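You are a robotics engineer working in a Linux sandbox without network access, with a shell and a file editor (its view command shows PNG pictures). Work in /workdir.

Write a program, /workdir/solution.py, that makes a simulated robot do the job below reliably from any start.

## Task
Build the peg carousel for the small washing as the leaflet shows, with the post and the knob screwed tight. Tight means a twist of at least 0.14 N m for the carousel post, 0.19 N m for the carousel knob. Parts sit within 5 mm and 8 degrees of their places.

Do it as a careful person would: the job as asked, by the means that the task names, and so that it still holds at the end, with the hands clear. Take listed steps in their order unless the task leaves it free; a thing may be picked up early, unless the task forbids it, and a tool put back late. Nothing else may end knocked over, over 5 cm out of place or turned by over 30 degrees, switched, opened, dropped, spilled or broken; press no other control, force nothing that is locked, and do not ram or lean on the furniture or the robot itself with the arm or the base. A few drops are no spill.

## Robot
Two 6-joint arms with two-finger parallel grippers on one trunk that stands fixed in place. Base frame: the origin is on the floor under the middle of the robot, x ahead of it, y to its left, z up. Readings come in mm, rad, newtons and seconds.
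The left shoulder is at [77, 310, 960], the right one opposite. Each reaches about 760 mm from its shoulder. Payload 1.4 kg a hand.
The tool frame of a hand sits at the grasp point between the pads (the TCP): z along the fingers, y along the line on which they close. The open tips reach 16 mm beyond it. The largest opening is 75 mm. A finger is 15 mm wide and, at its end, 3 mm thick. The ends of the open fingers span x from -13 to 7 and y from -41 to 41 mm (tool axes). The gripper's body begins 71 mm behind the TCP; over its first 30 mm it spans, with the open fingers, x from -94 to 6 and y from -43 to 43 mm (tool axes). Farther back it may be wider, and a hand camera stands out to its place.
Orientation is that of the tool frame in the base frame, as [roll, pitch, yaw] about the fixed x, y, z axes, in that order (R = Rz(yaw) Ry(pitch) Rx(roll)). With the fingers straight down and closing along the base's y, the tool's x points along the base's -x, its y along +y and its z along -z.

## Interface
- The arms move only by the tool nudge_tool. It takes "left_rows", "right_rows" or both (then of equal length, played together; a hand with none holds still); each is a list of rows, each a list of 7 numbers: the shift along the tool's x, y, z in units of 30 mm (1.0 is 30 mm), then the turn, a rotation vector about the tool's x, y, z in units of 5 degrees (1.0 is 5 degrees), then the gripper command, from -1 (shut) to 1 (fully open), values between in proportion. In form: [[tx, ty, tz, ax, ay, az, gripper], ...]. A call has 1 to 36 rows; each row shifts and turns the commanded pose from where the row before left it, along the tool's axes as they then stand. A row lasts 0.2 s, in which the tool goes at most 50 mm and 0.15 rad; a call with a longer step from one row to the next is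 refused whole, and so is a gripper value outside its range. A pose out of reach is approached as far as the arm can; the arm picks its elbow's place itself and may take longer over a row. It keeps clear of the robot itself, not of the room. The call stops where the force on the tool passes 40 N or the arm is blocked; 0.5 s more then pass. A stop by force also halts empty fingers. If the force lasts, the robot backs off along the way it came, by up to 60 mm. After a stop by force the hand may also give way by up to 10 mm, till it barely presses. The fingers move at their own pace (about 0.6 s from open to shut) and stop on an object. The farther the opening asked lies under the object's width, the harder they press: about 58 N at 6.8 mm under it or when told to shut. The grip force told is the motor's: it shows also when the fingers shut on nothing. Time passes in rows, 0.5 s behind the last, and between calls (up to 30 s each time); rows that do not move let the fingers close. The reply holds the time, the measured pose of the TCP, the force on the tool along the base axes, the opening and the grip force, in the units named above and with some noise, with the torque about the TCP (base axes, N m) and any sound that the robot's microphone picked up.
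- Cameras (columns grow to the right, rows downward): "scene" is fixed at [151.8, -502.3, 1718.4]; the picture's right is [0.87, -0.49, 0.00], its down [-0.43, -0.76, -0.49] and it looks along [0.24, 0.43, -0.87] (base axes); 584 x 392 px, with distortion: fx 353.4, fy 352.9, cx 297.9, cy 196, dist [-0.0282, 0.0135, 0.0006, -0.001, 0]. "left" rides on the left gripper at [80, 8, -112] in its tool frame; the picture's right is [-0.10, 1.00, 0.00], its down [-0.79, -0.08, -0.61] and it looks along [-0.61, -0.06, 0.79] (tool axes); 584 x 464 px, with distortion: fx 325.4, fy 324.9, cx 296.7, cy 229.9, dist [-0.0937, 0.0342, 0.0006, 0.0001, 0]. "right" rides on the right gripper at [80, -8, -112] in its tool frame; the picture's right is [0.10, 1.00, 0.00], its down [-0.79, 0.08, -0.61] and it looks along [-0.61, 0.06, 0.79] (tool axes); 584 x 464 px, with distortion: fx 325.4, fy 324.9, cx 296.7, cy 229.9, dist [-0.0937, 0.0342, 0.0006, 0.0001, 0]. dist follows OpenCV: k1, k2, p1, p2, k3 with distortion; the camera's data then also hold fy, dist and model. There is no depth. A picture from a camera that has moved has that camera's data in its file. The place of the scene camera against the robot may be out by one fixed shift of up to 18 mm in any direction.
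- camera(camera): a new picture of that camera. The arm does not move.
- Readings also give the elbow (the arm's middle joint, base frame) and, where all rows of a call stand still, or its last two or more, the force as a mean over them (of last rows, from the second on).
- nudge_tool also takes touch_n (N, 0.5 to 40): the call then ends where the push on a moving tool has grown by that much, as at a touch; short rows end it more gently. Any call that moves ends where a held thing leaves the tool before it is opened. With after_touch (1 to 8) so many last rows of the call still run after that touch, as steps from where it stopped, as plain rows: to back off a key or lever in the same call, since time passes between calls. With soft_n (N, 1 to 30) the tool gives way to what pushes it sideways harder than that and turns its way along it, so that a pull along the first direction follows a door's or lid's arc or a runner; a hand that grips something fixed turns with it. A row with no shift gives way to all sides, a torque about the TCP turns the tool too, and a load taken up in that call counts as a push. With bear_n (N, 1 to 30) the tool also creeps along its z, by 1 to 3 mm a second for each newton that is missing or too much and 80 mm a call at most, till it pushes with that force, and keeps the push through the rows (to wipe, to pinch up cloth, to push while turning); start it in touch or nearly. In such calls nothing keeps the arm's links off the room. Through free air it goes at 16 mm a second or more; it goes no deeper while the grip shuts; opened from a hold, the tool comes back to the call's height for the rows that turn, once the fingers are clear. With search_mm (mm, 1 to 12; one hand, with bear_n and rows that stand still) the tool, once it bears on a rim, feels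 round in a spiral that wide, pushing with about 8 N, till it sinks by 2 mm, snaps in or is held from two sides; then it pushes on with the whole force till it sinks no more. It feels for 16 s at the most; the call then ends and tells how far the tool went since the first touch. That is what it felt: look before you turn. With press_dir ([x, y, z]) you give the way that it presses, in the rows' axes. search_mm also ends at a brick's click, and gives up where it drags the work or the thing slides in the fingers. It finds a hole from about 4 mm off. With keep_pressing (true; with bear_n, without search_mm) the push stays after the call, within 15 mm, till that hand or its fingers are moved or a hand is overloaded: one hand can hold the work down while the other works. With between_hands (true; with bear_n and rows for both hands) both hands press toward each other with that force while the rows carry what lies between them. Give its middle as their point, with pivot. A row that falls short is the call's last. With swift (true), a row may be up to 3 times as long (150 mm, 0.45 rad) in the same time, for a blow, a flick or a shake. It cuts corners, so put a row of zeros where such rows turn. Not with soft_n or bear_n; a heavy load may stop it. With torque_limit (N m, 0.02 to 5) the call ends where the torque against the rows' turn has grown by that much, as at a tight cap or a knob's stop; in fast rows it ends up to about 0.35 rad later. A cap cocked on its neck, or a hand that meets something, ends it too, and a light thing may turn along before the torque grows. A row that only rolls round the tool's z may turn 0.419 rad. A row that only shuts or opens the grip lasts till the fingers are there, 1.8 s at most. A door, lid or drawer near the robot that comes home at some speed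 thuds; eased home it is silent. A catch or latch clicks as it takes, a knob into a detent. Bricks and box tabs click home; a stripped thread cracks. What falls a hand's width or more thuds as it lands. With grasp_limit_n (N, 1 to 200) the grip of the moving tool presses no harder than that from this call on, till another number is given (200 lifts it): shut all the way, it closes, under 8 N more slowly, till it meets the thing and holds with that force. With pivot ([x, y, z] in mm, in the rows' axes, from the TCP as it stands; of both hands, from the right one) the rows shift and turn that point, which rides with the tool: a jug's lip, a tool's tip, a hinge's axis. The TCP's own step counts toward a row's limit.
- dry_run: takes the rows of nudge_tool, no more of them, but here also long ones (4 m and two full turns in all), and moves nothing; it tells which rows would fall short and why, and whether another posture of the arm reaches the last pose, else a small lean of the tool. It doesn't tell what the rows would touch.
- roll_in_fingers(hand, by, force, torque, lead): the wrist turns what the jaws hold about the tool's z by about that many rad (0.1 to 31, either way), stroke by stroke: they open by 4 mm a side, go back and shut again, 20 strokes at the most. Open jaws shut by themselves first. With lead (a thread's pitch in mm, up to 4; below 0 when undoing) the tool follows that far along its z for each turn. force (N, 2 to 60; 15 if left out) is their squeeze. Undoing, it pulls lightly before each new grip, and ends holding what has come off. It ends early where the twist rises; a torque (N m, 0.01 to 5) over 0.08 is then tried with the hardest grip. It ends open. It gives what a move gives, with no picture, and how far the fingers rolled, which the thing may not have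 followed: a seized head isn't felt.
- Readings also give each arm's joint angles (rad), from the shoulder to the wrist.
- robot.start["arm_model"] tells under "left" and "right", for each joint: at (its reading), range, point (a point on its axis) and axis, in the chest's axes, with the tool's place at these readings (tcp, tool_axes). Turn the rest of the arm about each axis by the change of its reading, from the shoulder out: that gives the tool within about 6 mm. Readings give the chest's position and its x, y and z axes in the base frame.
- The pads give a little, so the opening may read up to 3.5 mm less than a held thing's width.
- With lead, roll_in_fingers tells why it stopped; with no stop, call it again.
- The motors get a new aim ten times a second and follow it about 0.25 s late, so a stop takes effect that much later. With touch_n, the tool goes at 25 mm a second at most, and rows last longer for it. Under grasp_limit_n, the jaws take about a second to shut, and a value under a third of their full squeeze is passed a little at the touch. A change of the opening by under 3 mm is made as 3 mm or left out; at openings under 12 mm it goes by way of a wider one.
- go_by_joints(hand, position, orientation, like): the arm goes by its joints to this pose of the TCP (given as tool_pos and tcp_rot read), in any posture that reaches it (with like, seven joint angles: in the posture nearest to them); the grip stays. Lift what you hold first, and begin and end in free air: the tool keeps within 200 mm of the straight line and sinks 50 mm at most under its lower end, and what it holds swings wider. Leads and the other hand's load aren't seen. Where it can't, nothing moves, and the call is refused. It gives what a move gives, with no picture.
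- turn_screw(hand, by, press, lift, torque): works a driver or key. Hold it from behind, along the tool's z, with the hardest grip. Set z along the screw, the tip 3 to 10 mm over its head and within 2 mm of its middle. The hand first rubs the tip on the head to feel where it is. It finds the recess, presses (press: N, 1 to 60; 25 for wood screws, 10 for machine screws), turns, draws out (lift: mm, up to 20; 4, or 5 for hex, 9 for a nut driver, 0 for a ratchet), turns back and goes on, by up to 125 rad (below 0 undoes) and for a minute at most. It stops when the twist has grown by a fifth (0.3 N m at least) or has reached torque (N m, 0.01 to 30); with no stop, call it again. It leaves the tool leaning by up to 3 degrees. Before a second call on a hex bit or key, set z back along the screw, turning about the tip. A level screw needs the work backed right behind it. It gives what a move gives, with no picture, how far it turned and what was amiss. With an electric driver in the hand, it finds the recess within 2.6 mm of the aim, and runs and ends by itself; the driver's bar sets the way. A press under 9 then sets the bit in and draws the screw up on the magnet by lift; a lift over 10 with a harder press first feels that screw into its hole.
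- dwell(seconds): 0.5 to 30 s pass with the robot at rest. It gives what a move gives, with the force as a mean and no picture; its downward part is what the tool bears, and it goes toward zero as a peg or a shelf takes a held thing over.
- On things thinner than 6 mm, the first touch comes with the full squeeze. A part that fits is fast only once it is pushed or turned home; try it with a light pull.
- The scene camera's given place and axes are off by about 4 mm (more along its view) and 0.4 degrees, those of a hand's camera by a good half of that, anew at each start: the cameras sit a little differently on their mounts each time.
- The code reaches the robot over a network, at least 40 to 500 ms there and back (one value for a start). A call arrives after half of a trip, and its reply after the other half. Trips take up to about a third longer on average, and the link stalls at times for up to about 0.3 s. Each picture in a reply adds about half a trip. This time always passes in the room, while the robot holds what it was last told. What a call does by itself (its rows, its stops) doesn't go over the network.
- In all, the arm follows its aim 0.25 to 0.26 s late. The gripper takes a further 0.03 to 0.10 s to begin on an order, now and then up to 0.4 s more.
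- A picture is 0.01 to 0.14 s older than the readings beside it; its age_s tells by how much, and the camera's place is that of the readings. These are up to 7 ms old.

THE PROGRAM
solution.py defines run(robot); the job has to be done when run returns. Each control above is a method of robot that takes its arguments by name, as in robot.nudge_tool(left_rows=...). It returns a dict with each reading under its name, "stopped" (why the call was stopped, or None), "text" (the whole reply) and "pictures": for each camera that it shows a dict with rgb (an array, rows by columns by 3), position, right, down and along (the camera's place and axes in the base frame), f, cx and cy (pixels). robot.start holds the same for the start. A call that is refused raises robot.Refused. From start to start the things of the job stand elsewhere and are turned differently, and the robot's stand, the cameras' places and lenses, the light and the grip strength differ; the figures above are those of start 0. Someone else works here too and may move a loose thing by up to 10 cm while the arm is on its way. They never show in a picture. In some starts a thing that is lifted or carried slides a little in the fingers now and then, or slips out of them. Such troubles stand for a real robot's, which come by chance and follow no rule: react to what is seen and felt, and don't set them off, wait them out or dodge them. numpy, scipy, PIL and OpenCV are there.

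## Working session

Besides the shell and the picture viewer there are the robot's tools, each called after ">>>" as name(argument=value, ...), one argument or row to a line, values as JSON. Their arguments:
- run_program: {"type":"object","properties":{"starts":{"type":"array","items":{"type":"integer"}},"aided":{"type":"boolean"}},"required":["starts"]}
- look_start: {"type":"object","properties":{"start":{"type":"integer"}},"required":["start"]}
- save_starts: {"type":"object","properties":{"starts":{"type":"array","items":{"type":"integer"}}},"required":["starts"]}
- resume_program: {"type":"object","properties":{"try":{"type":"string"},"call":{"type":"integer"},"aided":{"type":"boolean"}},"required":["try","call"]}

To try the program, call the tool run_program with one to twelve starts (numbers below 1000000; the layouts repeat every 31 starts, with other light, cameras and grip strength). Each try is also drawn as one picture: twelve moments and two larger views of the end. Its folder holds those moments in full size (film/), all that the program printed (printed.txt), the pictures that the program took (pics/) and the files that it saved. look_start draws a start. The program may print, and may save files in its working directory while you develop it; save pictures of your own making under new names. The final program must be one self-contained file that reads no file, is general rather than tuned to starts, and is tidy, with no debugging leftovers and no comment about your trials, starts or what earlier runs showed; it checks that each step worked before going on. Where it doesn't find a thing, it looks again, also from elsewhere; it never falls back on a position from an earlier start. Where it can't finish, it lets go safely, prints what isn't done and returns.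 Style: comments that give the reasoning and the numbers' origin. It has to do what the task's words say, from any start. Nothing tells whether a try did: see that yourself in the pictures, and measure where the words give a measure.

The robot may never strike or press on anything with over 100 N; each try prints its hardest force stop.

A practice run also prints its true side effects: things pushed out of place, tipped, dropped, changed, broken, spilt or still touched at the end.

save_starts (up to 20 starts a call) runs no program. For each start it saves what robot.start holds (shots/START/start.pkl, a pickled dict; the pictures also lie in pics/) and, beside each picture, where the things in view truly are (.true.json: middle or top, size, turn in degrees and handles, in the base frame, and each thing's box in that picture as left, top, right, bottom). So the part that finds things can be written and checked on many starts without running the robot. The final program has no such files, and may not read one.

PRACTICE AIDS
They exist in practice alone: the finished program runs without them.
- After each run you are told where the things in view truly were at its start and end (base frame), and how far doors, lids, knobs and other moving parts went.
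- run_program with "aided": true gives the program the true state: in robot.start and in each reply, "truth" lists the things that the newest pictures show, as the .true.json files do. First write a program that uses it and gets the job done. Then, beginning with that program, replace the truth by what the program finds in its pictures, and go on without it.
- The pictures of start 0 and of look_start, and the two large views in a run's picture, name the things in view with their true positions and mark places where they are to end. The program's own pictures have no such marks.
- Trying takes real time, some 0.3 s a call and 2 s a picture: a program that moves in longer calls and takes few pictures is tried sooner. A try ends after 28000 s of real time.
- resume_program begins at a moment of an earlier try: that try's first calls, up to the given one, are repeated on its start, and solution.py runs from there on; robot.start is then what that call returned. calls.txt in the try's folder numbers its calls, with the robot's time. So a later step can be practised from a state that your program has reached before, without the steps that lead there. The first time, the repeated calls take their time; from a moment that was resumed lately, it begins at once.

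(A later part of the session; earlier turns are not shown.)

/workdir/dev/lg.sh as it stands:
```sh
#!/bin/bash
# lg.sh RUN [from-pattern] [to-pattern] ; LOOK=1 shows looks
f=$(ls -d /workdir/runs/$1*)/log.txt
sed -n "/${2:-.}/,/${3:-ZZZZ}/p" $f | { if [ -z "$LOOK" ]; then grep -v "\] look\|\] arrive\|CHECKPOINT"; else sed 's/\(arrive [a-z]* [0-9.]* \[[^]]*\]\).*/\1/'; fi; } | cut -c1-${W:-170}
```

>>> run_program(
  starts=[0,1,9],
  aided=true,
)

```text
start 0: the program ran to its end; ended at 318 s after 95 calls; force stops 0; side effects: none; picture: runs/028_start0/film.png
truly, at the start (base frame, mm): carousel foot middle [521.0, 179.0, 771.0], turned -175.0 degrees; drip dish middle [576.0, -136.0, 772.0], turned -92.0 degrees; carousel hub middle [375.0, -236.0, 785.0], turned -92.0 degrees; carousel arm middle [357.0, 423.0, 778.0], turned -83.0 degrees; hanging peg middle [356.0, -72.0, 793.0], turned -92.0 degrees; carousel arm middle [401.0, 428.0, 778.0], turned -83.0 degrees; hanging peg middle [354.0, -134.0, 793.0], turned -92.0 degrees; carousel arm middle [445.0, 434.0, 778.0], turned -83.0 degrees; hanging peg middle [418.0, -75.0, 793.0], turned -92.0 degrees; carousel arm middle [488.0, 440.0, 778.0], turned -83.0 degrees; hanging peg middle [416.0, -137.0, 793.0], turned -92.0 degrees; carousel arm middle [532.0, 445.0, 778.0], turned -83.0 degrees; hanging peg middle [480.0, -77.0, 793.0], turned -92.0 degrees; carousel arm middle [576.0, 451.0, 778.0], turned -83.0 degrees; hanging peg middle [467.0, -166.0, 793.0], turned 86.0 degrees; clamp disc middle [489.0, -241.0, 768.0], turned -92.0 degrees
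truly, at the end (base frame, mm): carousel foot middle [521.0, 179.0, 771.0], turned -175.0 degrees; drip dish middle [576.0, -136.0, 772.0], turned -92.0 degrees; carousel hub middle [375.0, -236.0, 785.0], turned -92.0 degrees; carousel arm middle [357.0, 423.0, 778.0], turned -83.0 degrees; hanging peg middle [356.0, -72.0, 793.0], turned -92.0 degrees; carousel arm middle [401.0, 428.0, 778.0], turned -83.0 degrees; hanging peg middle [354.0, -134.0, 793.0], turned -92.0 degrees; carousel arm middle [445.0, 434.0, 778.0], turned -83.0 degrees; hanging peg middle [418.0, -75.0, 793.0], turned -92.0 degrees; carousel arm middle [488.0, 440.0, 778.0], turned -83.0 degrees; hanging peg middle [416.0, -137.0, 793.0], turned -92.0 degrees; carousel arm middle [532.0, 445.0, 778.0], turned -83.0 degrees; hanging peg middle [480.0, -77.0, 793.0], turned -92.0 degrees; carousel arm middle [576.0, 451.0, 778.0], turned -83.0 degrees; hanging peg middle [467.0, -166.0, 793.0], turned 86.0 degrees; clamp disc middle [489.0, -241.0, 768.0], turned -92.0 degrees
again: the foot isn't where it was
again: the foot isn't where it was
again: the foot isn't where it was
again: the foot isn't where it was
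again: the foot isn't where it was
again: the foot isn't where it was
FAIL ~~~~~~~~~~~~~^^^^^^^^^^^^^^^^^^^^ | File "/workdir/dev/prog.py", line 1579, in approach | raise Trouble(f"the {thing.kind} isn't where it was") | prog.Trouble: the foot isn't where it was |  []

start 1: the program ran to its end; ended at 189 s after 78 calls; force stops 0; side effects: none; picture: runs/028_start1/film.png
truly, at the start (base frame, mm): carousel foot middle [477.0, 139.0, 771.0], turned 113.0 degrees; drip dish middle [537.0, -134.0, 772.0], turned -96.0 degrees; carousel hub middle [330.0, -222.0, 785.0], turned -96.0 degrees; carousel arm middle [304.0, 440.0, 778.0], turned -91.0 degrees; hanging peg middle [322.0, -58.0, 793.0], turned -96.0 degrees; carousel arm middle [348.0, 439.0, 778.0], turned -91.0 degrees; hanging peg middle [315.0, -119.0, 793.0], turned -96.0 degrees; carousel arm middle [406.0, 537.0, 768.0], turned 0.0 degrees; hanging peg middle [383.0, -64.0, 793.0], turned -96.0 degrees; carousel arm middle [442.0, 487.0, 769.0], turned -92.0 degrees; hanging peg middle [377.0, -125.0, 793.0], turned -96.0 degrees; carousel arm middle [480.0, 436.0, 778.0], turned -91.0 degrees; hanging peg middle [445.0, -70.0, 793.0], turned -96.0 degrees; carousel arm middle [524.0, 436.0, 778.0], turned -91.0 degrees; hanging peg middle [439.0, -132.0, 793.0], turned -96.0 degrees; clamp disc middle [445.0, -234.0, 768.0], turned -96.0 degrees
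truly, at the end (base frame, mm): carousel foot middle [341.0, 71.0, 771.0], turned 111.0 degrees; drip dish middle [340.0, 72.0, 786.0], turned -50.0 degrees; carousel hub middle [330.0, -222.0, 785.0], turned -96.0 degrees; carousel arm middle [304.0, 440.0, 778.0], turned -91.0 degrees; hanging peg middle [322.0, -58.0, 793.0], turned -96.0 degrees; carousel arm middle [348.0, 439.0, 778.0], turned -91.0 degrees; hanging peg middle [315.0, -119.0, 793.0], turned -96.0 degrees; carousel arm middle [406.0, 537.0, 768.0], turned 0.0 degrees; hanging peg middle [383.0, -64.0, 793.0], turned -96.0 degrees; carousel arm middle [442.0, 487.0, 769.0], turned -92.0 degrees; hanging peg middle [377.0, -125.0, 793.0], turned -96.0 degrees; carousel arm middle [480.0, 436.0, 778.0], turned -91.0 degrees; hanging peg middle [445.0, -70.0, 793.0], turned -96.0 degrees; carousel arm middle [524.0, 436.0, 778.0], turned -91.0 degrees; hanging peg middle [439.0, -132.0, 793.0], turned -96.0 degrees; clamp disc middle [445.0, -234.0, 768.0], turned -96.0 degrees
again: there is no clear way for the hand
again: there is no clear way for the hand
again: there is no clear way for the hand
again: there is no clear way for the hand
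again: there is no clear way for the hand
again: there is no clear way for the hand
FAIL ~~~~~~~~~~~^^^^^^^^^^^^^^^^^^^^^^^^^^^^^^ | File "/workdir/dev/prog.py", line 1403, in travel | raise NoWay("there is no clear way for the hand") | prog.NoWay: there is no clear way for the hand |  ['post']

start 9: the program ran to its end; ended at 302 s after 167 calls; force stops 0; side effects: carousel post is still touched; carousel right is still touched; picture: runs/028_start9/film.png
truly, at the start (base frame, mm): carousel foot middle [459.0, 286.0, 771.0], turned -69.0 degrees; drip dish middle [477.0, -28.0, 772.0], turned -92.0 degrees; carousel hub middle [277.0, -131.0, 785.0], turned -92.0 degrees; carousel arm middle [250.0, 566.0, 778.0], turned -92.0 degrees; hanging peg middle [257.0, 33.0, 793.0], turned -92.0 degrees; carousel arm middle [294.0, 565.0, 778.0], turned -92.0 degrees; hanging peg middle [255.0, -29.0, 793.0], turned -92.0 degrees; carousel arm middle [338.0, 563.0, 778.0], turned -92.0 degrees; hanging peg middle [319.0, 31.0, 793.0], turned -92.0 degrees; carousel arm middle [382.0, 562.0, 778.0], turned -92.0 degrees; hanging peg middle [317.0, -31.0, 793.0], turned -92.0 degrees; carousel arm middle [426.0, 560.0, 778.0], turned -92.0 degrees; hanging peg middle [381.0, 29.0, 793.0], turned -92.0 degrees; carousel arm middle [470.0, 559.0, 778.0], turned -92.0 degrees; hanging peg middle [379.0, -33.0, 793.0], turned -92.0 degrees; clamp disc middle [392.0, -134.0, 768.0], turned -92.0 degrees
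truly, at the end (base frame, mm): carousel foot middle [325.0, 168.0, 771.0], turned -57.0 degrees; drip dish middle [325.0, 167.0, 786.0], turned -91.0 degrees; carousel hub middle [277.0, -131.0, 785.0], turned -92.0 degrees; carousel arm middle [250.0, 566.0, 778.0], turned -92.0 degrees; hanging peg middle [257.0, 33.0, 793.0], turned -92.0 degrees; carousel arm middle [294.0, 565.0, 778.0], turned -92.0 degrees; hanging peg middle [255.0, -29.0, 793.0], turned -92.0 degrees; carousel arm middle [338.0, 563.0, 778.0], turned -92.0 degrees; hanging peg middle [319.0, 31.0, 793.0], turned -92.0 degrees; carousel arm middle [382.0, 562.0, 778.0], turned -92.0 degrees; hanging peg middle [317.0, -31.0, 793.0], turned -92.0 degrees; carousel arm middle [426.0, 560.0, 778.0], turned -92.0 degrees; hanging peg middle [381.0, 29.0, 793.0], turned -92.0 degrees; carousel arm middle [470.0, 559.0, 778.0], turned -92.0 degrees; hanging peg middle [379.0, -33.0, 793.0], turned -92.0 degrees; clamp disc middle [392.0, -134.0, 768.0], turned -92.0 degrees
again: the hand met something
again: the post sits so in the fingers that it can't be brought in
FAIL ~~~~^^^^^^^^^^^^ | File "/workdir/dev/prog.py", line 1345, in arrive | raise Trouble("the hand met something") | prog.Trouble: the hand met something |  ['dish']
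```

```bash
cd /workdir/dev; LOOK=1 W=150 ./lg.sh 028_start0 SURVEY "TROUBLE" | head -12; echo; W=200 ./lg.sh 028_start1 SURVEY | head -32; echo; LOOK=1 W=190 ./lg.sh 028_start9 "===== post" | head -42
```

```text
[17 53s] SURVEY arm:56 knob peg:15 peg:17 peg:17 peg:13 hub:19 disc:15 arm:22 arm:23 dish:10 arm:26 peg:17 arm tray arm:25 arm:24 peg:17 foot:15 peg t
[17 53s] foot [530.52 191.02] [339.75  74.41] 365.98 492.68 78
[17 53s] plan 18.26 left foot grasp 10 spin 0
[20 68s] look 10 left foot 0.05(c0.4)/5.5 foot 0.05(c0.4)/11.4 dish 0.28(c0.0)/13.5
[20 68s] TROUBLE the foot isn't where it was

[14 39s] SURVEY arm:3 arm(10):3 arm:3 arm:42 arm(92):6 knob foot:2 dish:5 peg:5 peg:5 peg:4 peg:4 hub:5 disc:6 peg tray post:7 arm:5 arm tray peg:5 peg:5 leaflet
[14 39s] foot [477.56 141.37] [339.87  69.06] 335.51 400.74 88
[14 39s] plan 9.84 left foot grasp 0 spin 0
[29 76s] ===== dish
[29 76s] plan 22.84 right dish grasp 10 spin 0
[39 101s] in hand [-0.49  1.66  0.81  0.07  0.35  0.62]
[44 111s] aligned [-0.29 -0.24  7.03]
[46 113s] lowered to -1.5 [ 0.33 -0.41 -0.1 ] [-1.0, -1.8, 3.8]
[49 117s] after True [-0.28  0.33  0.27  0.03  0.05  0.  ]
[49 117s] ===== post
[49 117s] plan 35.51 right post grasp 20 spin 0
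[58 138s] in hand [-1.28  3.75 -1.13  1.86  0.54 -0.04]
[72 177s] aligned [0.49 0.07 5.22]
[74 180s] lowered to -1.5 [-0.74 -0.03 -0.2 ] [3.4, 3.4, 2.9]
[74 180s] start thread 52
[75 185s] TEXT ['stopped in row 13 (right hand): the torque grew by the amount asked; the commanded pose is now the measured one'] | stopped
[78 188s] after True [-0.08 -0.39  0.34  0.24 -0.14 -0.  ]
[78 188s] ===== screw post
[78 188s] strokes left 0 50.81 -129.19
[78 188s] TROUBLE there is no clear way for the hand
[78 188s] strokes left 0 50.81 -129.19
[78 188s] TROUBLE there is no clear way for the hand
[78 188s] strokes left 0 50.81 -129.19
[78 188s] TROUBLE there is no clear way for the hand
[78 188s] strokes left 0 50.81 -129.19
[78 188s] TROUBLE there is no clear way for the hand
[78 188s] strokes left 0 50.81 -129.19
[78 188s] TROUBLE there is no clear way for the hand
[78 188s] strokes left 0 50.81 -129.19
[78 188s] TROUBLE there is no clear way for the hand
[78 188s] Traceback (most recent call last):
  File "/workdir/dev/hz.py", line 115, in full

[77 175s] ===== post
[77 175s] plan 41.7 right post grasp 30 spin 0
[80 182s] look 31 right post 0.68/4.0 peg t 0.39/0.7
[82 186s] arrive right 1.26 [18. 19. 89. 40.  5.  6.]
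[83 186s] look 32 right post 0.68/1.8 peg t 0.32/0.3
[87 190s] look 33 right post* 0.79/6.6
[87 190s] in hand [-1.35  5.28 -0.6   2.08  0.52  1.54]
[89 195s] look 34 right post* 0.57/0.3 dish 0.71/8.0 arm 0.72/2.8 arm t 0.54/0.4 arm 0.87/0.3 arm 0.78/0.0 arm 0.73/0.0 arm 0.73/0.1
[91 200s] look 35 left fing 0.93/0.0 dish 0.81/1.3 peg t 0.76/0.4 foot 0.83(c0.2)/0.2 post* 0.76/4.5 disc 0.65/0.0 peg 0.85/0.0 peg 0.73/0.0 peg 0.83/0.0
[93 203s] look 36 left fing 0.96/0.0 dish 0.82/1.6 foot 0.84(c0.4)/0.1 peg t 0.76/0.8 hub 0.70/0.4 post* 0.84/0.8 peg 0.80/0.1 peg 0.74/0.0 disc 0.66/0.1
[96 208s] arrive right 3.00 [61. 45. 45. 58. -1. -3.]
[97 208s] look 37 left fing 0.96/0.0 dish 0.83/0.4 foot 0.83(c0.4)/0.1 peg t 0.77/0.2 hub 0.69/0.2 post* 0.92/0.8 peg 0.80/0.0 peg 0.77/0.0 peg 0.71/0.0
[100 214s] arrive right 1.80 [61. 45. 45. 58. -1. -3.]
[101 214s] look 38 left fing 0.96/0.0 dish 0.83/0.3 foot 0.82(c0.3)/0.1 peg t 0.76/0.2 hub 0.69/0.2 post* 0.91/0.4 peg 0.81/0.0 peg 0.80/0.1 disc 0.72/0.1
[103 218s] arrive right 0.66 [61. 45. 46. 57. -1. -3.]
[104 218s] look 39 left fing 0.96/0.0 dish 0.82/0.3 foot 0.82(c0.2)/0.1 peg t 0.76/0.2 hub 0.71/0.2 post* 0.91/0.7 peg 0.84/0.0 peg 0.82/0.1 disc 0.74/0.1
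[104 218s] aligned [-0.56  0.27  4.96]
[106 219s] look 40 left fing 0.96/0.0 dish 0.83/0.3 foot 0.83(c0.4)/0.1 peg t 0.76/0.2 hub 0.72/0.2 post* 0.90/1.2 peg 0.83/0.0 peg 0.80/0.0 disc 0.72/0.1
[106 219s] lowered to -1.5 [-0.26  0.26  4.59] [-1.2, -3.1, 1.0]
[110 225s] arrive right 2.98 [61. 45. 46. 57. -1. -3.]
[111 225s] look 41 left fing 0.96/0.0 dish 0.84/0.2 foot 0.81(c0.4)/0.0 peg t 0.76/0.3 hub 0.71/0.2 post* 0.89/1.3 peg 0.83/0.0 peg 0.79/0.0 peg 0.64/0.0
[114 231s] arrive right 3.00 [61. 45. 46. 57. -1. -3.]
[115 231s] look 42 left fing 0.96/0.0 dish 0.82/0.3 foot 0.82(c0.4)/0.1 peg t 0.77/0.2 hub 0.70/0.2 post* 0.90/0.4 peg 0.85/0.0 peg 0.81/0.0 disc 0.66/0.1
[118 236s] arrive right 1.85 [61. 45. 46. 57. -1. -3.]
[119 236s] look 43 left fing 0.96/0.0 dish 0.83/0.2 foot 0.83(c0.4)/0.1 peg t 0.76/0.1 hub 0.71/0.2 post* 0.88/1.4 peg 0.85/0.0 peg 0.82/0.0 disc 0.72/0.1
[122 242s] arrive right 4.34 [61. 44. 46. 57. -1. -3.]
[123 242s] look 44 left fing 0.96/0.0 dish 0.82/0.2 foot 0.82(c0.4)/0.1 peg t 0.77/0.2 hub 0.73/0.2 post* 0.91/0.9 peg 0.86/0.0 peg 0.82/0.0 peg 0.68/0.0
[126 247s] arrive right 2.61 [61. 44. 46. 57. -1. -3.]
[127 247s] look 45 left fing 0.96/0.0 dish 0.82/0.2 foot 0.84(c0.4)/0.1 peg t 0.80/0.1 hub 0.74/0.2 post* 0.89/0.4 peg 0.87/0.0 peg 0.83/0.0 peg 0.69/0.0
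[127 247s] aligned [1.58 2.56 5.27]
[129 249s] look 46 left fing 0.96/0.0 dish 0.83/0.4 foot 0.82(c0.3)/0.1 peg t 0.78/0.1 hub 0.75/0.2 post* 0.92/1.4 peg 0.84/0.0 peg 0.83/0.0 peg 0.71/0.0
[129 249s] lowered to -1.5 [1.2  2.25 5.05] [0.5, 0.5, 9.7]
[133 255s] arrive right 1.42 [61. 44. 47. 57. -1. -3.]
[134 255s] look 47 left fing 0.96/0.0 dish 0.82/0.3 foot 0.83(c0.4)/0.1 peg t 0.78/0.1 hub 0.74/0.1 post* 0.91/0.3 peg 0.85/0.0 peg 0.82/0.0 disc 0.73/0.1
[137 260s] arrive right 2.13 [61. 44. 47. 57. -1. -3.]
[138 260s] look 48 left fing 0.96/0.0 dish 0.82/0.2 foot 0.83(c0.4)/0.1 peg t 0.77/0.1 hub 0.73/0.1 post* 0.93/0.7 peg 0.86/0.0 peg 0.84/0.0 disc 0.76/0.1
[141 266s] arrive right 1.94 [61. 44. 47. 57. -1. -3.]
[142 266s] look 49 left fing 0.96/0.0 dish 0.83/0.2 foot 0.84(c0.5)/0.1 peg t 0.77/0.1 hub 0.73/0.1 post* 0.91/0.5 peg 0.85/0.0 peg 0.83/0.0 disc 0.71/0.0
[145 271s] arrive right 1.88 [61. 44. 47. 56. -1. -3.]
[146 271s] look 50 left fing 0.95/0.0 dish 0.83/0.3 foot 0.83(c0.3)/0.1 peg t 0.77/0.0 hub 0.74/0.1 post* 0.89/0.2 peg 0.85/0.0 peg 0.84/0.0 peg 0.74/0.0
[149 277s] arrive right 0.93 [61. 44. 48. 56. -1. -3.]
[150 277s] look 51 left fing 0.96/0.0 dish 0.83/0.3 foot 0.83(c0.5)/0.0 peg t 0.76/0.0 hub 0.72/0.1 post* 0.91/1.0 peg 0.83/0.0 peg 0.81/0.0 disc 0.72/0.0
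```

```bash
cd /workdir/dev; wc -l src/*.py; cat src/a_geometry.py src/b_shapes.py
```

```text
   195 src/a_geometry.py
   251 src/b_shapes.py
   241 src/c_picture.py
   298 src/d_world.py
   186 src/e_finder.py
   268 src/f_hands.py
   264 src/g_moves.py
   405 src/h_job.py
  2108 total
"""Builds the peg carousel in the leaflet's order: dish, post, hub, arms, clamp disc, knob, pegs.

The fits leave 0.5 to 0.8 mm a side, while the hands lie some millimetres and degrees from where
they are read. So the edges of the parts' known shapes are fitted to every picture of the hand
cameras, and one Kalman filter holds the places of all parts together with the errors of both arms.
Lengths are in mm; angles are in degrees where a name or a comment doesn't say rad.
"""
import contextlib
import copy
import itertools

import cv2
import numpy as np
from scipy.sparse.csgraph import dijkstra
from scipy.spatial import ConvexHull
from scipy.spatial.distance import cdist
from scipy.spatial.transform import Rotation


class Trouble(Exception):
    """A step did not work out."""


class NoWay(Trouble):
    """A pose can't be reached by a clear way; nothing has moved."""


# ------------------------------------------------------------------------------------- poses

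UP = np.array([0.0, 0.0, 1.0])
DEG = np.pi / 180


def rot(v):
    return cv2.Rodrigues(np.array(v, float))[0]


def rotvec(R):
    return Rotation.from_matrix(R).as_rotvec()


def pose(R=np.eye(3), p=(0, 0, 0)):
    T = np.eye(4)
    T[:3, :3], T[:3, 3] = R, p
    return T


def at(x=0, y=0, z=0, yaw=0):
    return pose(rot(UP * yaw * DEG), (x, y, z))


def turn(x=0, y=0, z=0):
    return pose(rot(np.array([x, y, z]) * DEG))


def inv(T):
    return pose(T[:3, :3].T, -T[:3, :3].T @ T[:3, 3])


def apply(T, points):
    return np.asarray(points, float) @ T[:3, :3].T + T[:3, 3]


def moved(T, shift):
    return pose(T[:3, :3], T[:3, 3] + shift)


def raised(T, height):
    return moved(T, UP * height)


def from_step(d):
    """The pose of a step: three mm and a rotation vector in rad."""
    return pose(rot(d[3:]), d[:3])


def to_step(T):
    return np.r_[T[:3, 3], rotvec(T[:3, :3])]


def skew(v):
    return np.array([[0, -v[2], v[1]], [v[2], 0, -v[0]], [-v[1], v[0], 0]])


def adjoint(T):
    """Turns a small step in the frame T into the same step in the frame around it."""
    A = np.zeros((6, 6))
    A[:3, :3] = A[3:, 3:] = T[:3, :3]
    A[:3, 3:] = skew(T[:3, 3]) @ T[:3, :3]
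    return A


def spread(mm, degrees):
    """The covariance of a step, from its standard deviations along and about the three axes."""
    return np.diag(np.r_[np.ones(3) * mm, np.ones(3) * DEG * degrees] ** 2)


def wrap(angle, period=360):
    return (angle + period / 2) % period - period / 2


def bearing(v):
    return np.arctan2(v[1], v[0]) / DEG


def yaw_of(T):
    return bearing(T[:3, 0])


def tilt_of(T):
    return np.arccos(np.clip(T[2, 2], -1, 1)) / DEG


def apart(A, B):
    """The level distance of two poses."""
    return float(np.hypot(*(A[:2, 3] - B[:2, 3])))


def upright(T):
    return at(*T[:3, 3], yaw_of(T))


def pointing(heading, pitch=0, lean=0):
    """A tool that points down with its camera looking along heading, pitched ahead and leant aside."""
    return turn(z=heading) @ turn(y=-pitch) @ turn(x=lean) @ pose(np.diag([-1.0, 1, -1]))


def between(A, B, mm=30, degrees=6):
    """The poses on the straight way from A to B, without A."""
    shift, spin = B[:3, 3] - A[:3, 3], rotvec(A[:3, :3].T @ B[:3, :3])
    n = int(max(1, np.ceil(np.linalg.norm(shift) / mm), np.ceil(np.linalg.norm(spin) / DEG / degrees)))
    return [pose(A[:3, :3] @ rot(spin * i / n), A[:3, 3] + shift * i / n) for i in range(1, n + 1)]


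# -------------------------------------------------------------------------------- kinematics
# The lengths and ranges are those of robot.start["arm_model"], the same for both arms. The joints
# are counted here as heading, shoulder, elbow, wrist pitch, wrist yaw and roll, in rad.

BASES = {"left": np.array([60.0, 300, 960]), "right": np.array([60.0, -300, 960])}
SHOULDER_OUT, UPPER_ARM, FOREARM, WRIST_LINK, ELBOW_ZERO = 20.0, 264.0, 252.24, 74.0, 0.2401
WRIST_TO_TCP = np.array([44.0, 0, 166.3])
JOINT_LOW = np.array([-2.5, -1.52, 0.49, -1.52, -1.52, -2.04])  # the elbow is not driven straighter than 0.49
JOINT_HIGH = np.array([2.5, 2.04, 3.03, 1.52, 1.52, 2.04])


def joints_for(side, T):
    """The joint angles for a tool pose, or for an array of them; the elbow comes out straight where out of reach."""
    wx, wy, wz = np.moveaxis(T[..., :3, 3] - T[..., :3, :3] @ WRIST_TO_TCP - BASES[side], -1, 0)
    heading = np.arctan2(wy, wx)
    c, s = np.cos(heading)[..., None], np.sin(heading)[..., None]
    # The tool's three axes along the arm's plane, across it and upward.
    out, across, up = c * T[..., 0, :3] + s * T[..., 1, :3], c * T[..., 1, :3] - s * T[..., 0, :3], T[..., 2, :3]
    link = np.arctan2(out[..., 2], up[..., 2]) % (2 * np.pi)
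    r, z = np.hypot(wx, wy) - SHOULDER_OUT - WRIST_LINK * np.sin(link), wz - WRIST_LINK * np.cos(link)
    bend = np.arccos(np.clip((r * r + z * z - UPPER_ARM ** 2 - FOREARM ** 2) / (2 * UPPER_ARM * FOREARM), -1, 1))
    shoulder = np.arctan2(r, z) - np.arctan2(FOREARM * np.sin(bend), UPPER_ARM + FOREARM * np.cos(bend))
    yaw_axis = np.cos(link)[..., None] * out - np.sin(link)[..., None] * up
    return np.stack([heading, shoulder, bend + ELBOW_ZERO, link - shoulder - bend - ELBOW_ZERO,
                     np.arcsin(np.clip(across[..., 2], -1, 1)), np.arctan2(yaw_axis[..., 1], yaw_axis[..., 0])], -1)


def chain(side, q):
    """The tool pose, a point on each joint's axis and the axes."""
    c, s = np.cos(q[0]), np.sin(q[0])
    out, left = np.array([c, s, 0]), np.array([-s, c, 0])
    link = q[1] + q[2] + q[3]

    def along(angle):
        return np.sin(angle) * out + np.cos(angle) * UP

    shoulder = BASES[side] + SHOULDER_OUT * out
    elbow = shoulder + UPPER_ARM * along(q[1])
    pitch = elbow + FOREARM * along(q[1] + q[2] - ELBOW_ZERO)
    wrist = pitch + WRIST_LINK * along(link)
    yaw_axis = along(link + np.pi / 2)
    z = np.cos(q[4]) * along(link) + np.sin(q[4]) * left
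    y = np.cos(q[4]) * left - np.sin(q[4]) * along(link)
    c, s = np.cos(q[5]), np.sin(q[5])
    R = np.array([c * yaw_axis - s * y, c * y + s * yaw_axis, z]).T
    return (pose(R, wrist + R @ WRIST_TO_TCP), np.array([BASES[side], shoulder, elbow, pitch, wrist, wrist]),
            np.array([UP, left, left, left, -yaw_axis, -z]))


def joint_room(q):
    """How far (rad) the joint nearest to its end is from it; below 0 the pose can't be reached."""
    return np.minimum(q - JOINT_LOW, JOINT_HIGH - q).min(-1)


def weight_torques(T, points, axes):
    """The joints' torques (N m) from rough link masses (kg); the filter scales them to the sag."""
    centres = np.array([(points[1] + points[2]) / 2, (points[2] + points[3]) / 2, (points[3] + points[4]) / 2,
                        points[4], apply(T, (-35, 0, -85))])
    carried = np.triu(np.ones((6, 6)))[:, 1:] * [1.2, 1.0, 0.45, 0.35, 0.7]
    lever = carried @ centres - carried.sum(1)[:, None] * points
    return 9.81e-3 * (lever[:, 0] * axes[:, 1] - lever[:, 1] * axes[:, 0])


# ------------------------------------------------------------------------------------ shapes

class Shape:
    """A rigid body of boxes and turned profiles, with the edges that a camera sees of it."""

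    def __init__(self, colour=None, spacing=2.5):
        self.colour, self.spacing = colour, spacing
        self.points, self.tangents = np.zeros((0, 3)), np.zeros((0, 3))
        self.corners = np.zeros((0, 3))  # they enclose the body
        self.core = np.zeros((0, 3))  # points within it, which show its colour from any side
        self.boxes, self.hulls, self.cones = [], [], np.zeros((0, 4))

    def line(self, a, b, T=np.eye(4)):
        a, b = apply(T, [a, b])
        length = np.linalg.norm(b - a)
        n = max(2, round(length / self.spacing))
        end = min(1.2 / length, 0.3)  # corners are blurred, so the samples keep away from them
        t = end + (1 - 2 * end) * (np.arange(n) + 0.5) / n
        self.points = np.r_[self.points, a + t[:, None] * (b - a)]
        self.tangents = np.r_[self.tangents, np.tile((b - a) / length, (n, 1))]
        return self

    def rect(self, x0, x1, width, z, T=np.eye(4), sides=range(4)):
        c = [(x0, -width / 2, z), (x1, -width / 2, z), (x1, width / 2, z), (x0, width / 2, z)]
        for i in sides:
            self.line(c[i], c[(i + 1) % 4], T)
        return self

    def uprights(self, xs, width, z0, z1, T=np.eye(4)):
        for x, y in itertools.product(xs, (-width / 2, width / 2)):
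            self.line((x, y, z0), (x, y, z1), T)
        return self

    def hull(self, corners, margin=0.0):
        planes = np.unique(ConvexHull(corners).equations.round(6), axis=0)
        self.hulls.append(np.c_[planes[:, :3], margin - planes[:, 3]])
        corners = np.array(corners, float)
        self.corners = np.r_[self.corners, corners + 2 * margin * np.sign(corners - corners.mean(0))]
        return self

    def box(self, x0, x1, y0, y1, z0, z1, T=np.eye(4)):
        half = np.array([x1 - x0, y1 - y0, z1 - z0]) / 2
        self.boxes.append((inv(T @ at(x0 + half[0], y0 + half[1], z0 + half[2])), half))
        normals = np.r_[np.eye(3), -np.eye(3)] @ T[:3, :3].T
        self.hulls.append(np.c_[normals, np.array([x1, y1, z1, -x0, -y0, -z0]) + normals @ T[:3, 3]])
        self.corners = np.r_[self.corners, apply(T, list(itertools.product((x0, x1), (y0, y1), (z0, z1))))]
        return self

    def socket(self, T, length, width, wall, z0, z1, lower_edges=True):
        """Four walls round a hole of that length and width."""
        a, b = length / 2, width / 2
        for s in (-1, 1):
            self.box(*sorted((s * a, s * (a + wall))), -b - wall, b + wall, z0, z1, T)
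            self.box(-a, a, *sorted((s * b, s * (b + wall))), z0, z1, T)
        self.rect(-a, a, width, z1, T)
        for z in (z1, z0) if lower_edges else (z1,):
            self.rect(-a - wall, a + wall, width + 2 * wall, z, T)
        return self.uprights((-a - wall, a + wall), width + 2 * wall, z0, z1, T)

    def turned(self, profile, faint=()):
        """A body of revolution from (radius, height) corners; faint ones give no edge."""
        for i, (r, z) in enumerate(profile):
            if r > 0 and i not in faint:
                a = np.linspace(0, 2 * np.pi, max(8, round(2 * np.pi * r / self.spacing)), endpoint=False)
                self.points = np.r_[self.points, np.c_[r * np.cos(a), r * np.sin(a), z + 0 * a]]
                self.tangents = np.r_[self.tangents, np.c_[-np.sin(a), np.cos(a), 0 * a]]
            a = np.arange(8) * np.pi / 4
            self.corners = np.r_[self.corners, np.c_[1.09 * r * np.cos(a), 1.09 * r * np.sin(a), z + 0 * a]]
        self.cones = np.r_[self.cones, np.c_[profile[:-1], profile[1:]]]
        return self

    def cored(self, *segments):
        """Adds core points along lines, or round circles given as (radius, height)."""
        for s in segments:
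            if np.ndim(s) == 1:
                a = np.linspace(0, 2 * np.pi, 24, endpoint=False)
                self.core = np.r_[self.core, np.c_[s[0] * np.cos(a), s[0] * np.sin(a), s[1] + 0 * a]]
            else:
                self.core = np.r_[self.core, np.linspace(s[0], s[1], 2 + int(np.linalg.norm(np.subtract(*s)) / 4))]
        self.middle = UP * np.median(self.core[:, 2])
        return self

    def finished(self):
        """Notes the body's bounds, and a skin of points about 6 mm apart that stands for it when carried."""
        self.low, self.high = self.corners.min(0), self.corners.max(0)
        points = np.concatenate([self.edges(np.array(eye))[0] for eye in ((900, 0, 0), (0, 900, 0))])
        self.skin = points[np.unique(np.floor(points / 6), axis=0, return_index=True)[1]]
        return self

    def edges(self, eye):
        """Points and tangents of all edges, with the outline of round sides as seen from eye."""
        points, tangents = [self.points], [self.tangents]
        distance, direction = max(np.hypot(eye[0], eye[1]), 1e-6), np.arctan2(eye[1], eye[0])
        for r0, z0, r1, z1 in self.cones[self.cones[:, 3] - self.cones[:, 1] > 2.5]:
            k = (r1 - r0) / (z1 - z0)
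            c = (r0 + k * (eye[2] - z0)) / distance
            if abs(c) < 1:
                n = max(2, round((z1 - z0) / self.spacing))
                z = z0 + (z1 - z0) * (np.arange(n) + 0.5) / n
                r = r0 + k * (z - z0)
                for a in direction + np.array([-1, 1]) * np.arccos(c):
                    points.append(np.c_[r * np.cos(a), r * np.sin(a), z])
                    tangents.append(np.tile(np.array([k * np.cos(a), k * np.sin(a), 1]) / np.hypot(k, 1), (n, 1)))
        return np.concatenate(points), np.concatenate(tangents)

    def own_edges(self, eye, most):
        """About so many of the edge points and tangents that the body itself doesn't hide from eye."""
        points, tangents = self.edges(eye)
        shown = np.flatnonzero(~self.hides(eye, points))
        shown = shown[::1 + len(shown) // most]
        return points[shown], tangents[shown]

    def hides(self, eye, points, slack=0.6):
        """Which points the body hides from eye; a point within slack of its surface stays seen."""
        ray = points - eye
        length = np.linalg.norm(ray, axis=1)
        ray, end = ray / length[:, None], length - slack
        hidden = np.zeros(len(points), bool)
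        with np.errstate(all="ignore"):
            for planes in self.hulls:
                rate = ray @ planes[:, :3].T
                t = (planes[:, 3] - 0.03 - planes[:, :3] @ eye) / rate
                entry, leave = np.where(rate < 0, t, 0).max(1), np.where(rate >= 0, t, 1e9).min(1)
                hidden |= (entry < leave) & (entry < end)
            for r0, z0, r1, z1 in self.cones:
                if z0 == z1:
                    t = (z0 - eye[2]) / ray[:, 2]
                    r = np.hypot(eye[0] + t * ray[:, 0], eye[1] + t * ray[:, 1])
                    hidden |= (t > 0) & (t < end) & (r > min(r0, r1)) & (r < max(r0, r1))
                    continue
                k = (r1 - r0) / (z1 - z0)
                r = r0 + k * (eye[2] - z0)
                a = ray[:, 0] ** 2 + ray[:, 1] ** 2 - (k * ray[:, 2]) ** 2
                b = ray[:, :2] @ eye[:2] - r * k * ray[:, 2]
                root = np.sqrt(b * b - a * (eye[0] ** 2 + eye[1] ** 2 - r * r))
                for t in ((-b - root) / a, (-b + root) / a):
                    z = eye[2] + t * ray[:, 2]
                    hidden |= (t > 0) & (t < end) & (z > min(z0, z1)) & (z < max(z0, z1))
        return hidden

    def beyond(self, points, gap):
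        """Whether all points are that far outside the body's bounds."""
        return (np.maximum(self.low - points, points - self.high).max(1) > gap).all()

    def distance(self, points):
        """How far each point is from the body; 0 within it."""
        d = np.full(len(points), 1e9)
        for T, half in self.boxes:
            d = np.minimum(d, np.linalg.norm(np.maximum(np.abs(apply(T, points)) - half, 0), axis=1))
        if len(self.cones):
            p = np.c_[np.hypot(points[:, 0], points[:, 1]), points[:, 2]][:, None] - self.cones[:, :2]
            side = self.cones[:, 2:] - self.cones[:, :2]
            t = np.clip((p * side).sum(2) / (side * side).sum(1), 0, 1)
            with np.errstate(all="ignore"):
                s = p[..., 1] / side[:, 1]
                inside = ((s >= 0) & (s < 1) & (s * side[:, 0] > p[..., 0])).sum(1) % 2 == 1
            d = np.minimum(d, np.where(inside, 0, np.linalg.norm(p - t[..., None] * side, axis=2).min(1)))
        return d


# The kit's measures, taken from close pictures of its parts. Each part's origin is under its middle.
TABLE_Z, TRAY_Z = 755.0, 761.0
SOCKETS = [at(yaw=60 * k) @ at(31) for k in range(6)]  # on the hub
TENON_X, EYE_X = -55.5, 52.8  # along an arm
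PEG_HOLDERS = [at(x, y) for y in (-124.2, -62.2, -0.2) for x in (-95, -33)]  # from their tray's middle
POST_HOLDER = at(85, 116)
ARM_RESTS = [at(6, y) for y in range(-134, 87, 44)]


def make_shapes():
    foot = Shape("pale", 3.5).turned(
        [(0, 0), (75, 0), (75, 16), (71, 20), (8.5, 20), (8.5, 23.7), (3.1, 23.7), (3.1, 32), (0, 32)], faint=(1,))
    dish = Shape("teal", 3.5).turned([(10, 0), (56, 0), (66, 22), (62.9, 22), (53.9, 3.9), (10, 3.9), (10, 0)], (6,))
    post = Shape("pale").turned([(0, 0), (11, 0), (11, 11.5), (11, 150), (7, 150), (7, 200.6), (5.5, 202), (3.8, 202),
                                 (3.8, 209), (3, 210), (0, 210)], faint=(4, 6, 7, 8))
    hub = Shape("pale").turned([(7.5, 0), (44, 0), (44, 4), (12, 4), (12, 47.8), (7.5, 47.8), (7.5, 0)], (0, 3, 6))
    for T in SOCKETS:
        hub.socket(T, 16.1, 11.1, 2.65, 4, 25.9, lower_edges=False)
    arm = Shape("teal").box(-63, -48.5, -4.85, 4.85, 0, 34).box(-63, 42.5, -4.85, 4.85, 22.6, 34)
    arm.socket(at(EYE_X), 14.6, 11.6, 2.95, 20.4, 34).rect(-63, 42.5, 9.7, 34, sides=(0, 2, 3))
    arm.rect(-48.5, 42.5, 9.7, 22.6, sides=(0, 2)).rect(-63, -48.5, 9.7, 0)
    arm.uprights([-63], 9.7, 0, 34).uprights([-48.5], 9.7, 0, 22.6)
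    disc = Shape("pale").turned([(12.7, 0), (41, 0), (41, 3), (18, 3), (18, 13.8), (12.7, 13.8), (12.7, 0)], (6,))
    knob = Shape("teal", 2).turned([(0, 0), (17, 0), (17, 17), (12.1, 21.7), (0, 21.7)])
    peg = Shape("yellow", 2).turned([(0, 50), (10.5, 50), (10.5, 61), (8, 64), (0, 64)], faint=(2,))
    peg.box(-6.5, 6.5, -4.9, 4.9, 0, 50).uprights((-6.5, 6.5), 9.8, 0, 48).rect(-6.5, 6.5, 9.8, 0)
    peg_tray, arm_tray = Shape(None, 3), Shape(None, 3)
    for tray in (peg_tray, arm_tray):
        for s in (-1, 1):
            tray.box(*sorted((s * 127, s * 134)), -169, 169, -6, 10).box(-134, 134, *sorted((s * 162, s * 169)), -6, 10)
        tray.box(-134, 134, -169, 169, -6, -1)
    for T in PEG_HOLDERS:
        peg_tray.socket(T, 15.2, 11.8, 2.7, 0, 23.8)
    peg_tray.socket(POST_HOLDER, 24.1, 24.1, 2.55, 0, 40)
    for T in ARM_RESTS:
        T = T @ at(EYE_X)
        arm_tray.box(-10, 10, -9.8, 9.8, 0, 20.4, T).rect(-10, 10, 19.6, 20.4, T).uprights((-10, 10), 19.6, 0, 20, T)
    kit = {"foot": foot.cored((30, 18), (60, 18)), "dish": dish.cored((30, 2), (48, 2)), "post": post.cored([(0, 0, 10), (0, 0, 195)]),
           "hub": hub.cored((10, 44), (18, 2)), "arm": arm.cored([(-55, 0, 28), (40, 0, 28)], [(-55, 0, 5), (-55, 0, 20)]),
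           "disc": disc.cored((30, 2)), "knob": knob.cored((8, 13)), "peg": peg.cored((7, 52), [(-4, 0, 4), (-4, 0, 44)], [(4, 0, 4), (4, 0, 44)]),
           "peg tray": peg_tray, "arm tray": arm_tray,
           "leaflet": Shape().box(0, 10, -250, 250, 0, 330, turn(y=15)).rect(0, 10, 500, 0)}
    return {kind: shape.finished() for kind, shape in kit.items()}


SHAPES = make_shapes()
SLEEVE = Shape().box(-9, 9, -9, 9, -1, 24)  # stands for a peg's holder before the tray is found

# A finger's cross-sections as the cameras show them: z, x from, x to and thickness, in tool axes.
FINGER = [(16, -7, 6, 3.5), (0, -20, 6.5, 6), (-12, -32, 7, 7.8), (-30, -55, 7.6, 14), (-47, -100, 8.2, 20.5),
          (-64, -102, 10, 26)]


def hand_outline(opening):
    """The gripper, a little enlarged, as that which hides things from its own camera."""
    hand = Shape().box(-100, 13, -opening / 2 - 31, opening / 2 + 31, -135, -60)
    for s, (a, b) in itertools.product((-1, 1), zip(FINGER, FINGER[1:])):
        hand.hull([(x, s * (opening / 2 + y), z) for z, x0, x1, thick in (a, b) for x in (x0, x1) for y in (0, thick)], 1.2)
    return hand


def finger_edges(opening):
    """The fingers' straight edges; where they show tells how the camera sits on the hand."""
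    fingers = Shape(None, 2.2)
    for s in (-1, 1):
        for a, b in (((6, 3.5, 14), (6.3, 7.3, -9)), ((7.1, 9.05, -17), (8.1, 20.4, -47)), ((6, 0, 15.7), (6, 3, 15.7)),
                     ((-9.7, 0.4, 12), (-29.9, 1.5, -8)), ((5.4, 0.4, 12), (8.3, 1.5, -40))):
            fingers.line(*[(x, s * (opening / 2 + y), z) for x, y, z in (a, b)])
    return fingers


def hand_balls(opening):
    """Balls (x, y, z, radius) that cover the fingers, the gripper's body and the camera on its stalk."""
    balls = []
    table = np.array(FINGER)[::-1]
    for z in (16, 12, 8, 4, 0, -5, -10, -16, -23, -30, -38, -47, -56, -64):
        x0, x1, thick = (np.interp(z, table[:, 0], table[:, k]) for k in (1, 2, 3))
        for x, y, s in itertools.product(np.linspace(x0, x1, 2 + int((x1 - x0) / (6 - z / 7))), (0, thick), (-1, 1)):
            balls.append((x, s * (opening / 2 + y), z, 0))
    balls = [(x, y, z, max(0, -z / 12)) for x, y, z, _ in balls]  # farther from the tips, more room is left
    balls += [(x, y, z, 15) for x in range(-84, 1, 21) for y in (-33, -11, 11, 33) for z in (-72, -90)]
    balls += [(-44, 0, z, 38) for z in (-105, -135, -165)] + [(x, 0, -114, 15) for x in (-5, 10, 25, 40, 55)]
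    return np.array(balls + [(84, 0, -117, 29)])


def link_balls(points, axes):
    """Balls that cover the forearm and the wrist with its yaw motor, in the base frame."""
    forearm = [(*p, 45) for p in np.linspace(points[2], points[3], 6)]
    return np.array(forearm + [(*(points[4] + axes[4] * out), 36) for out in (45, 72)])
```

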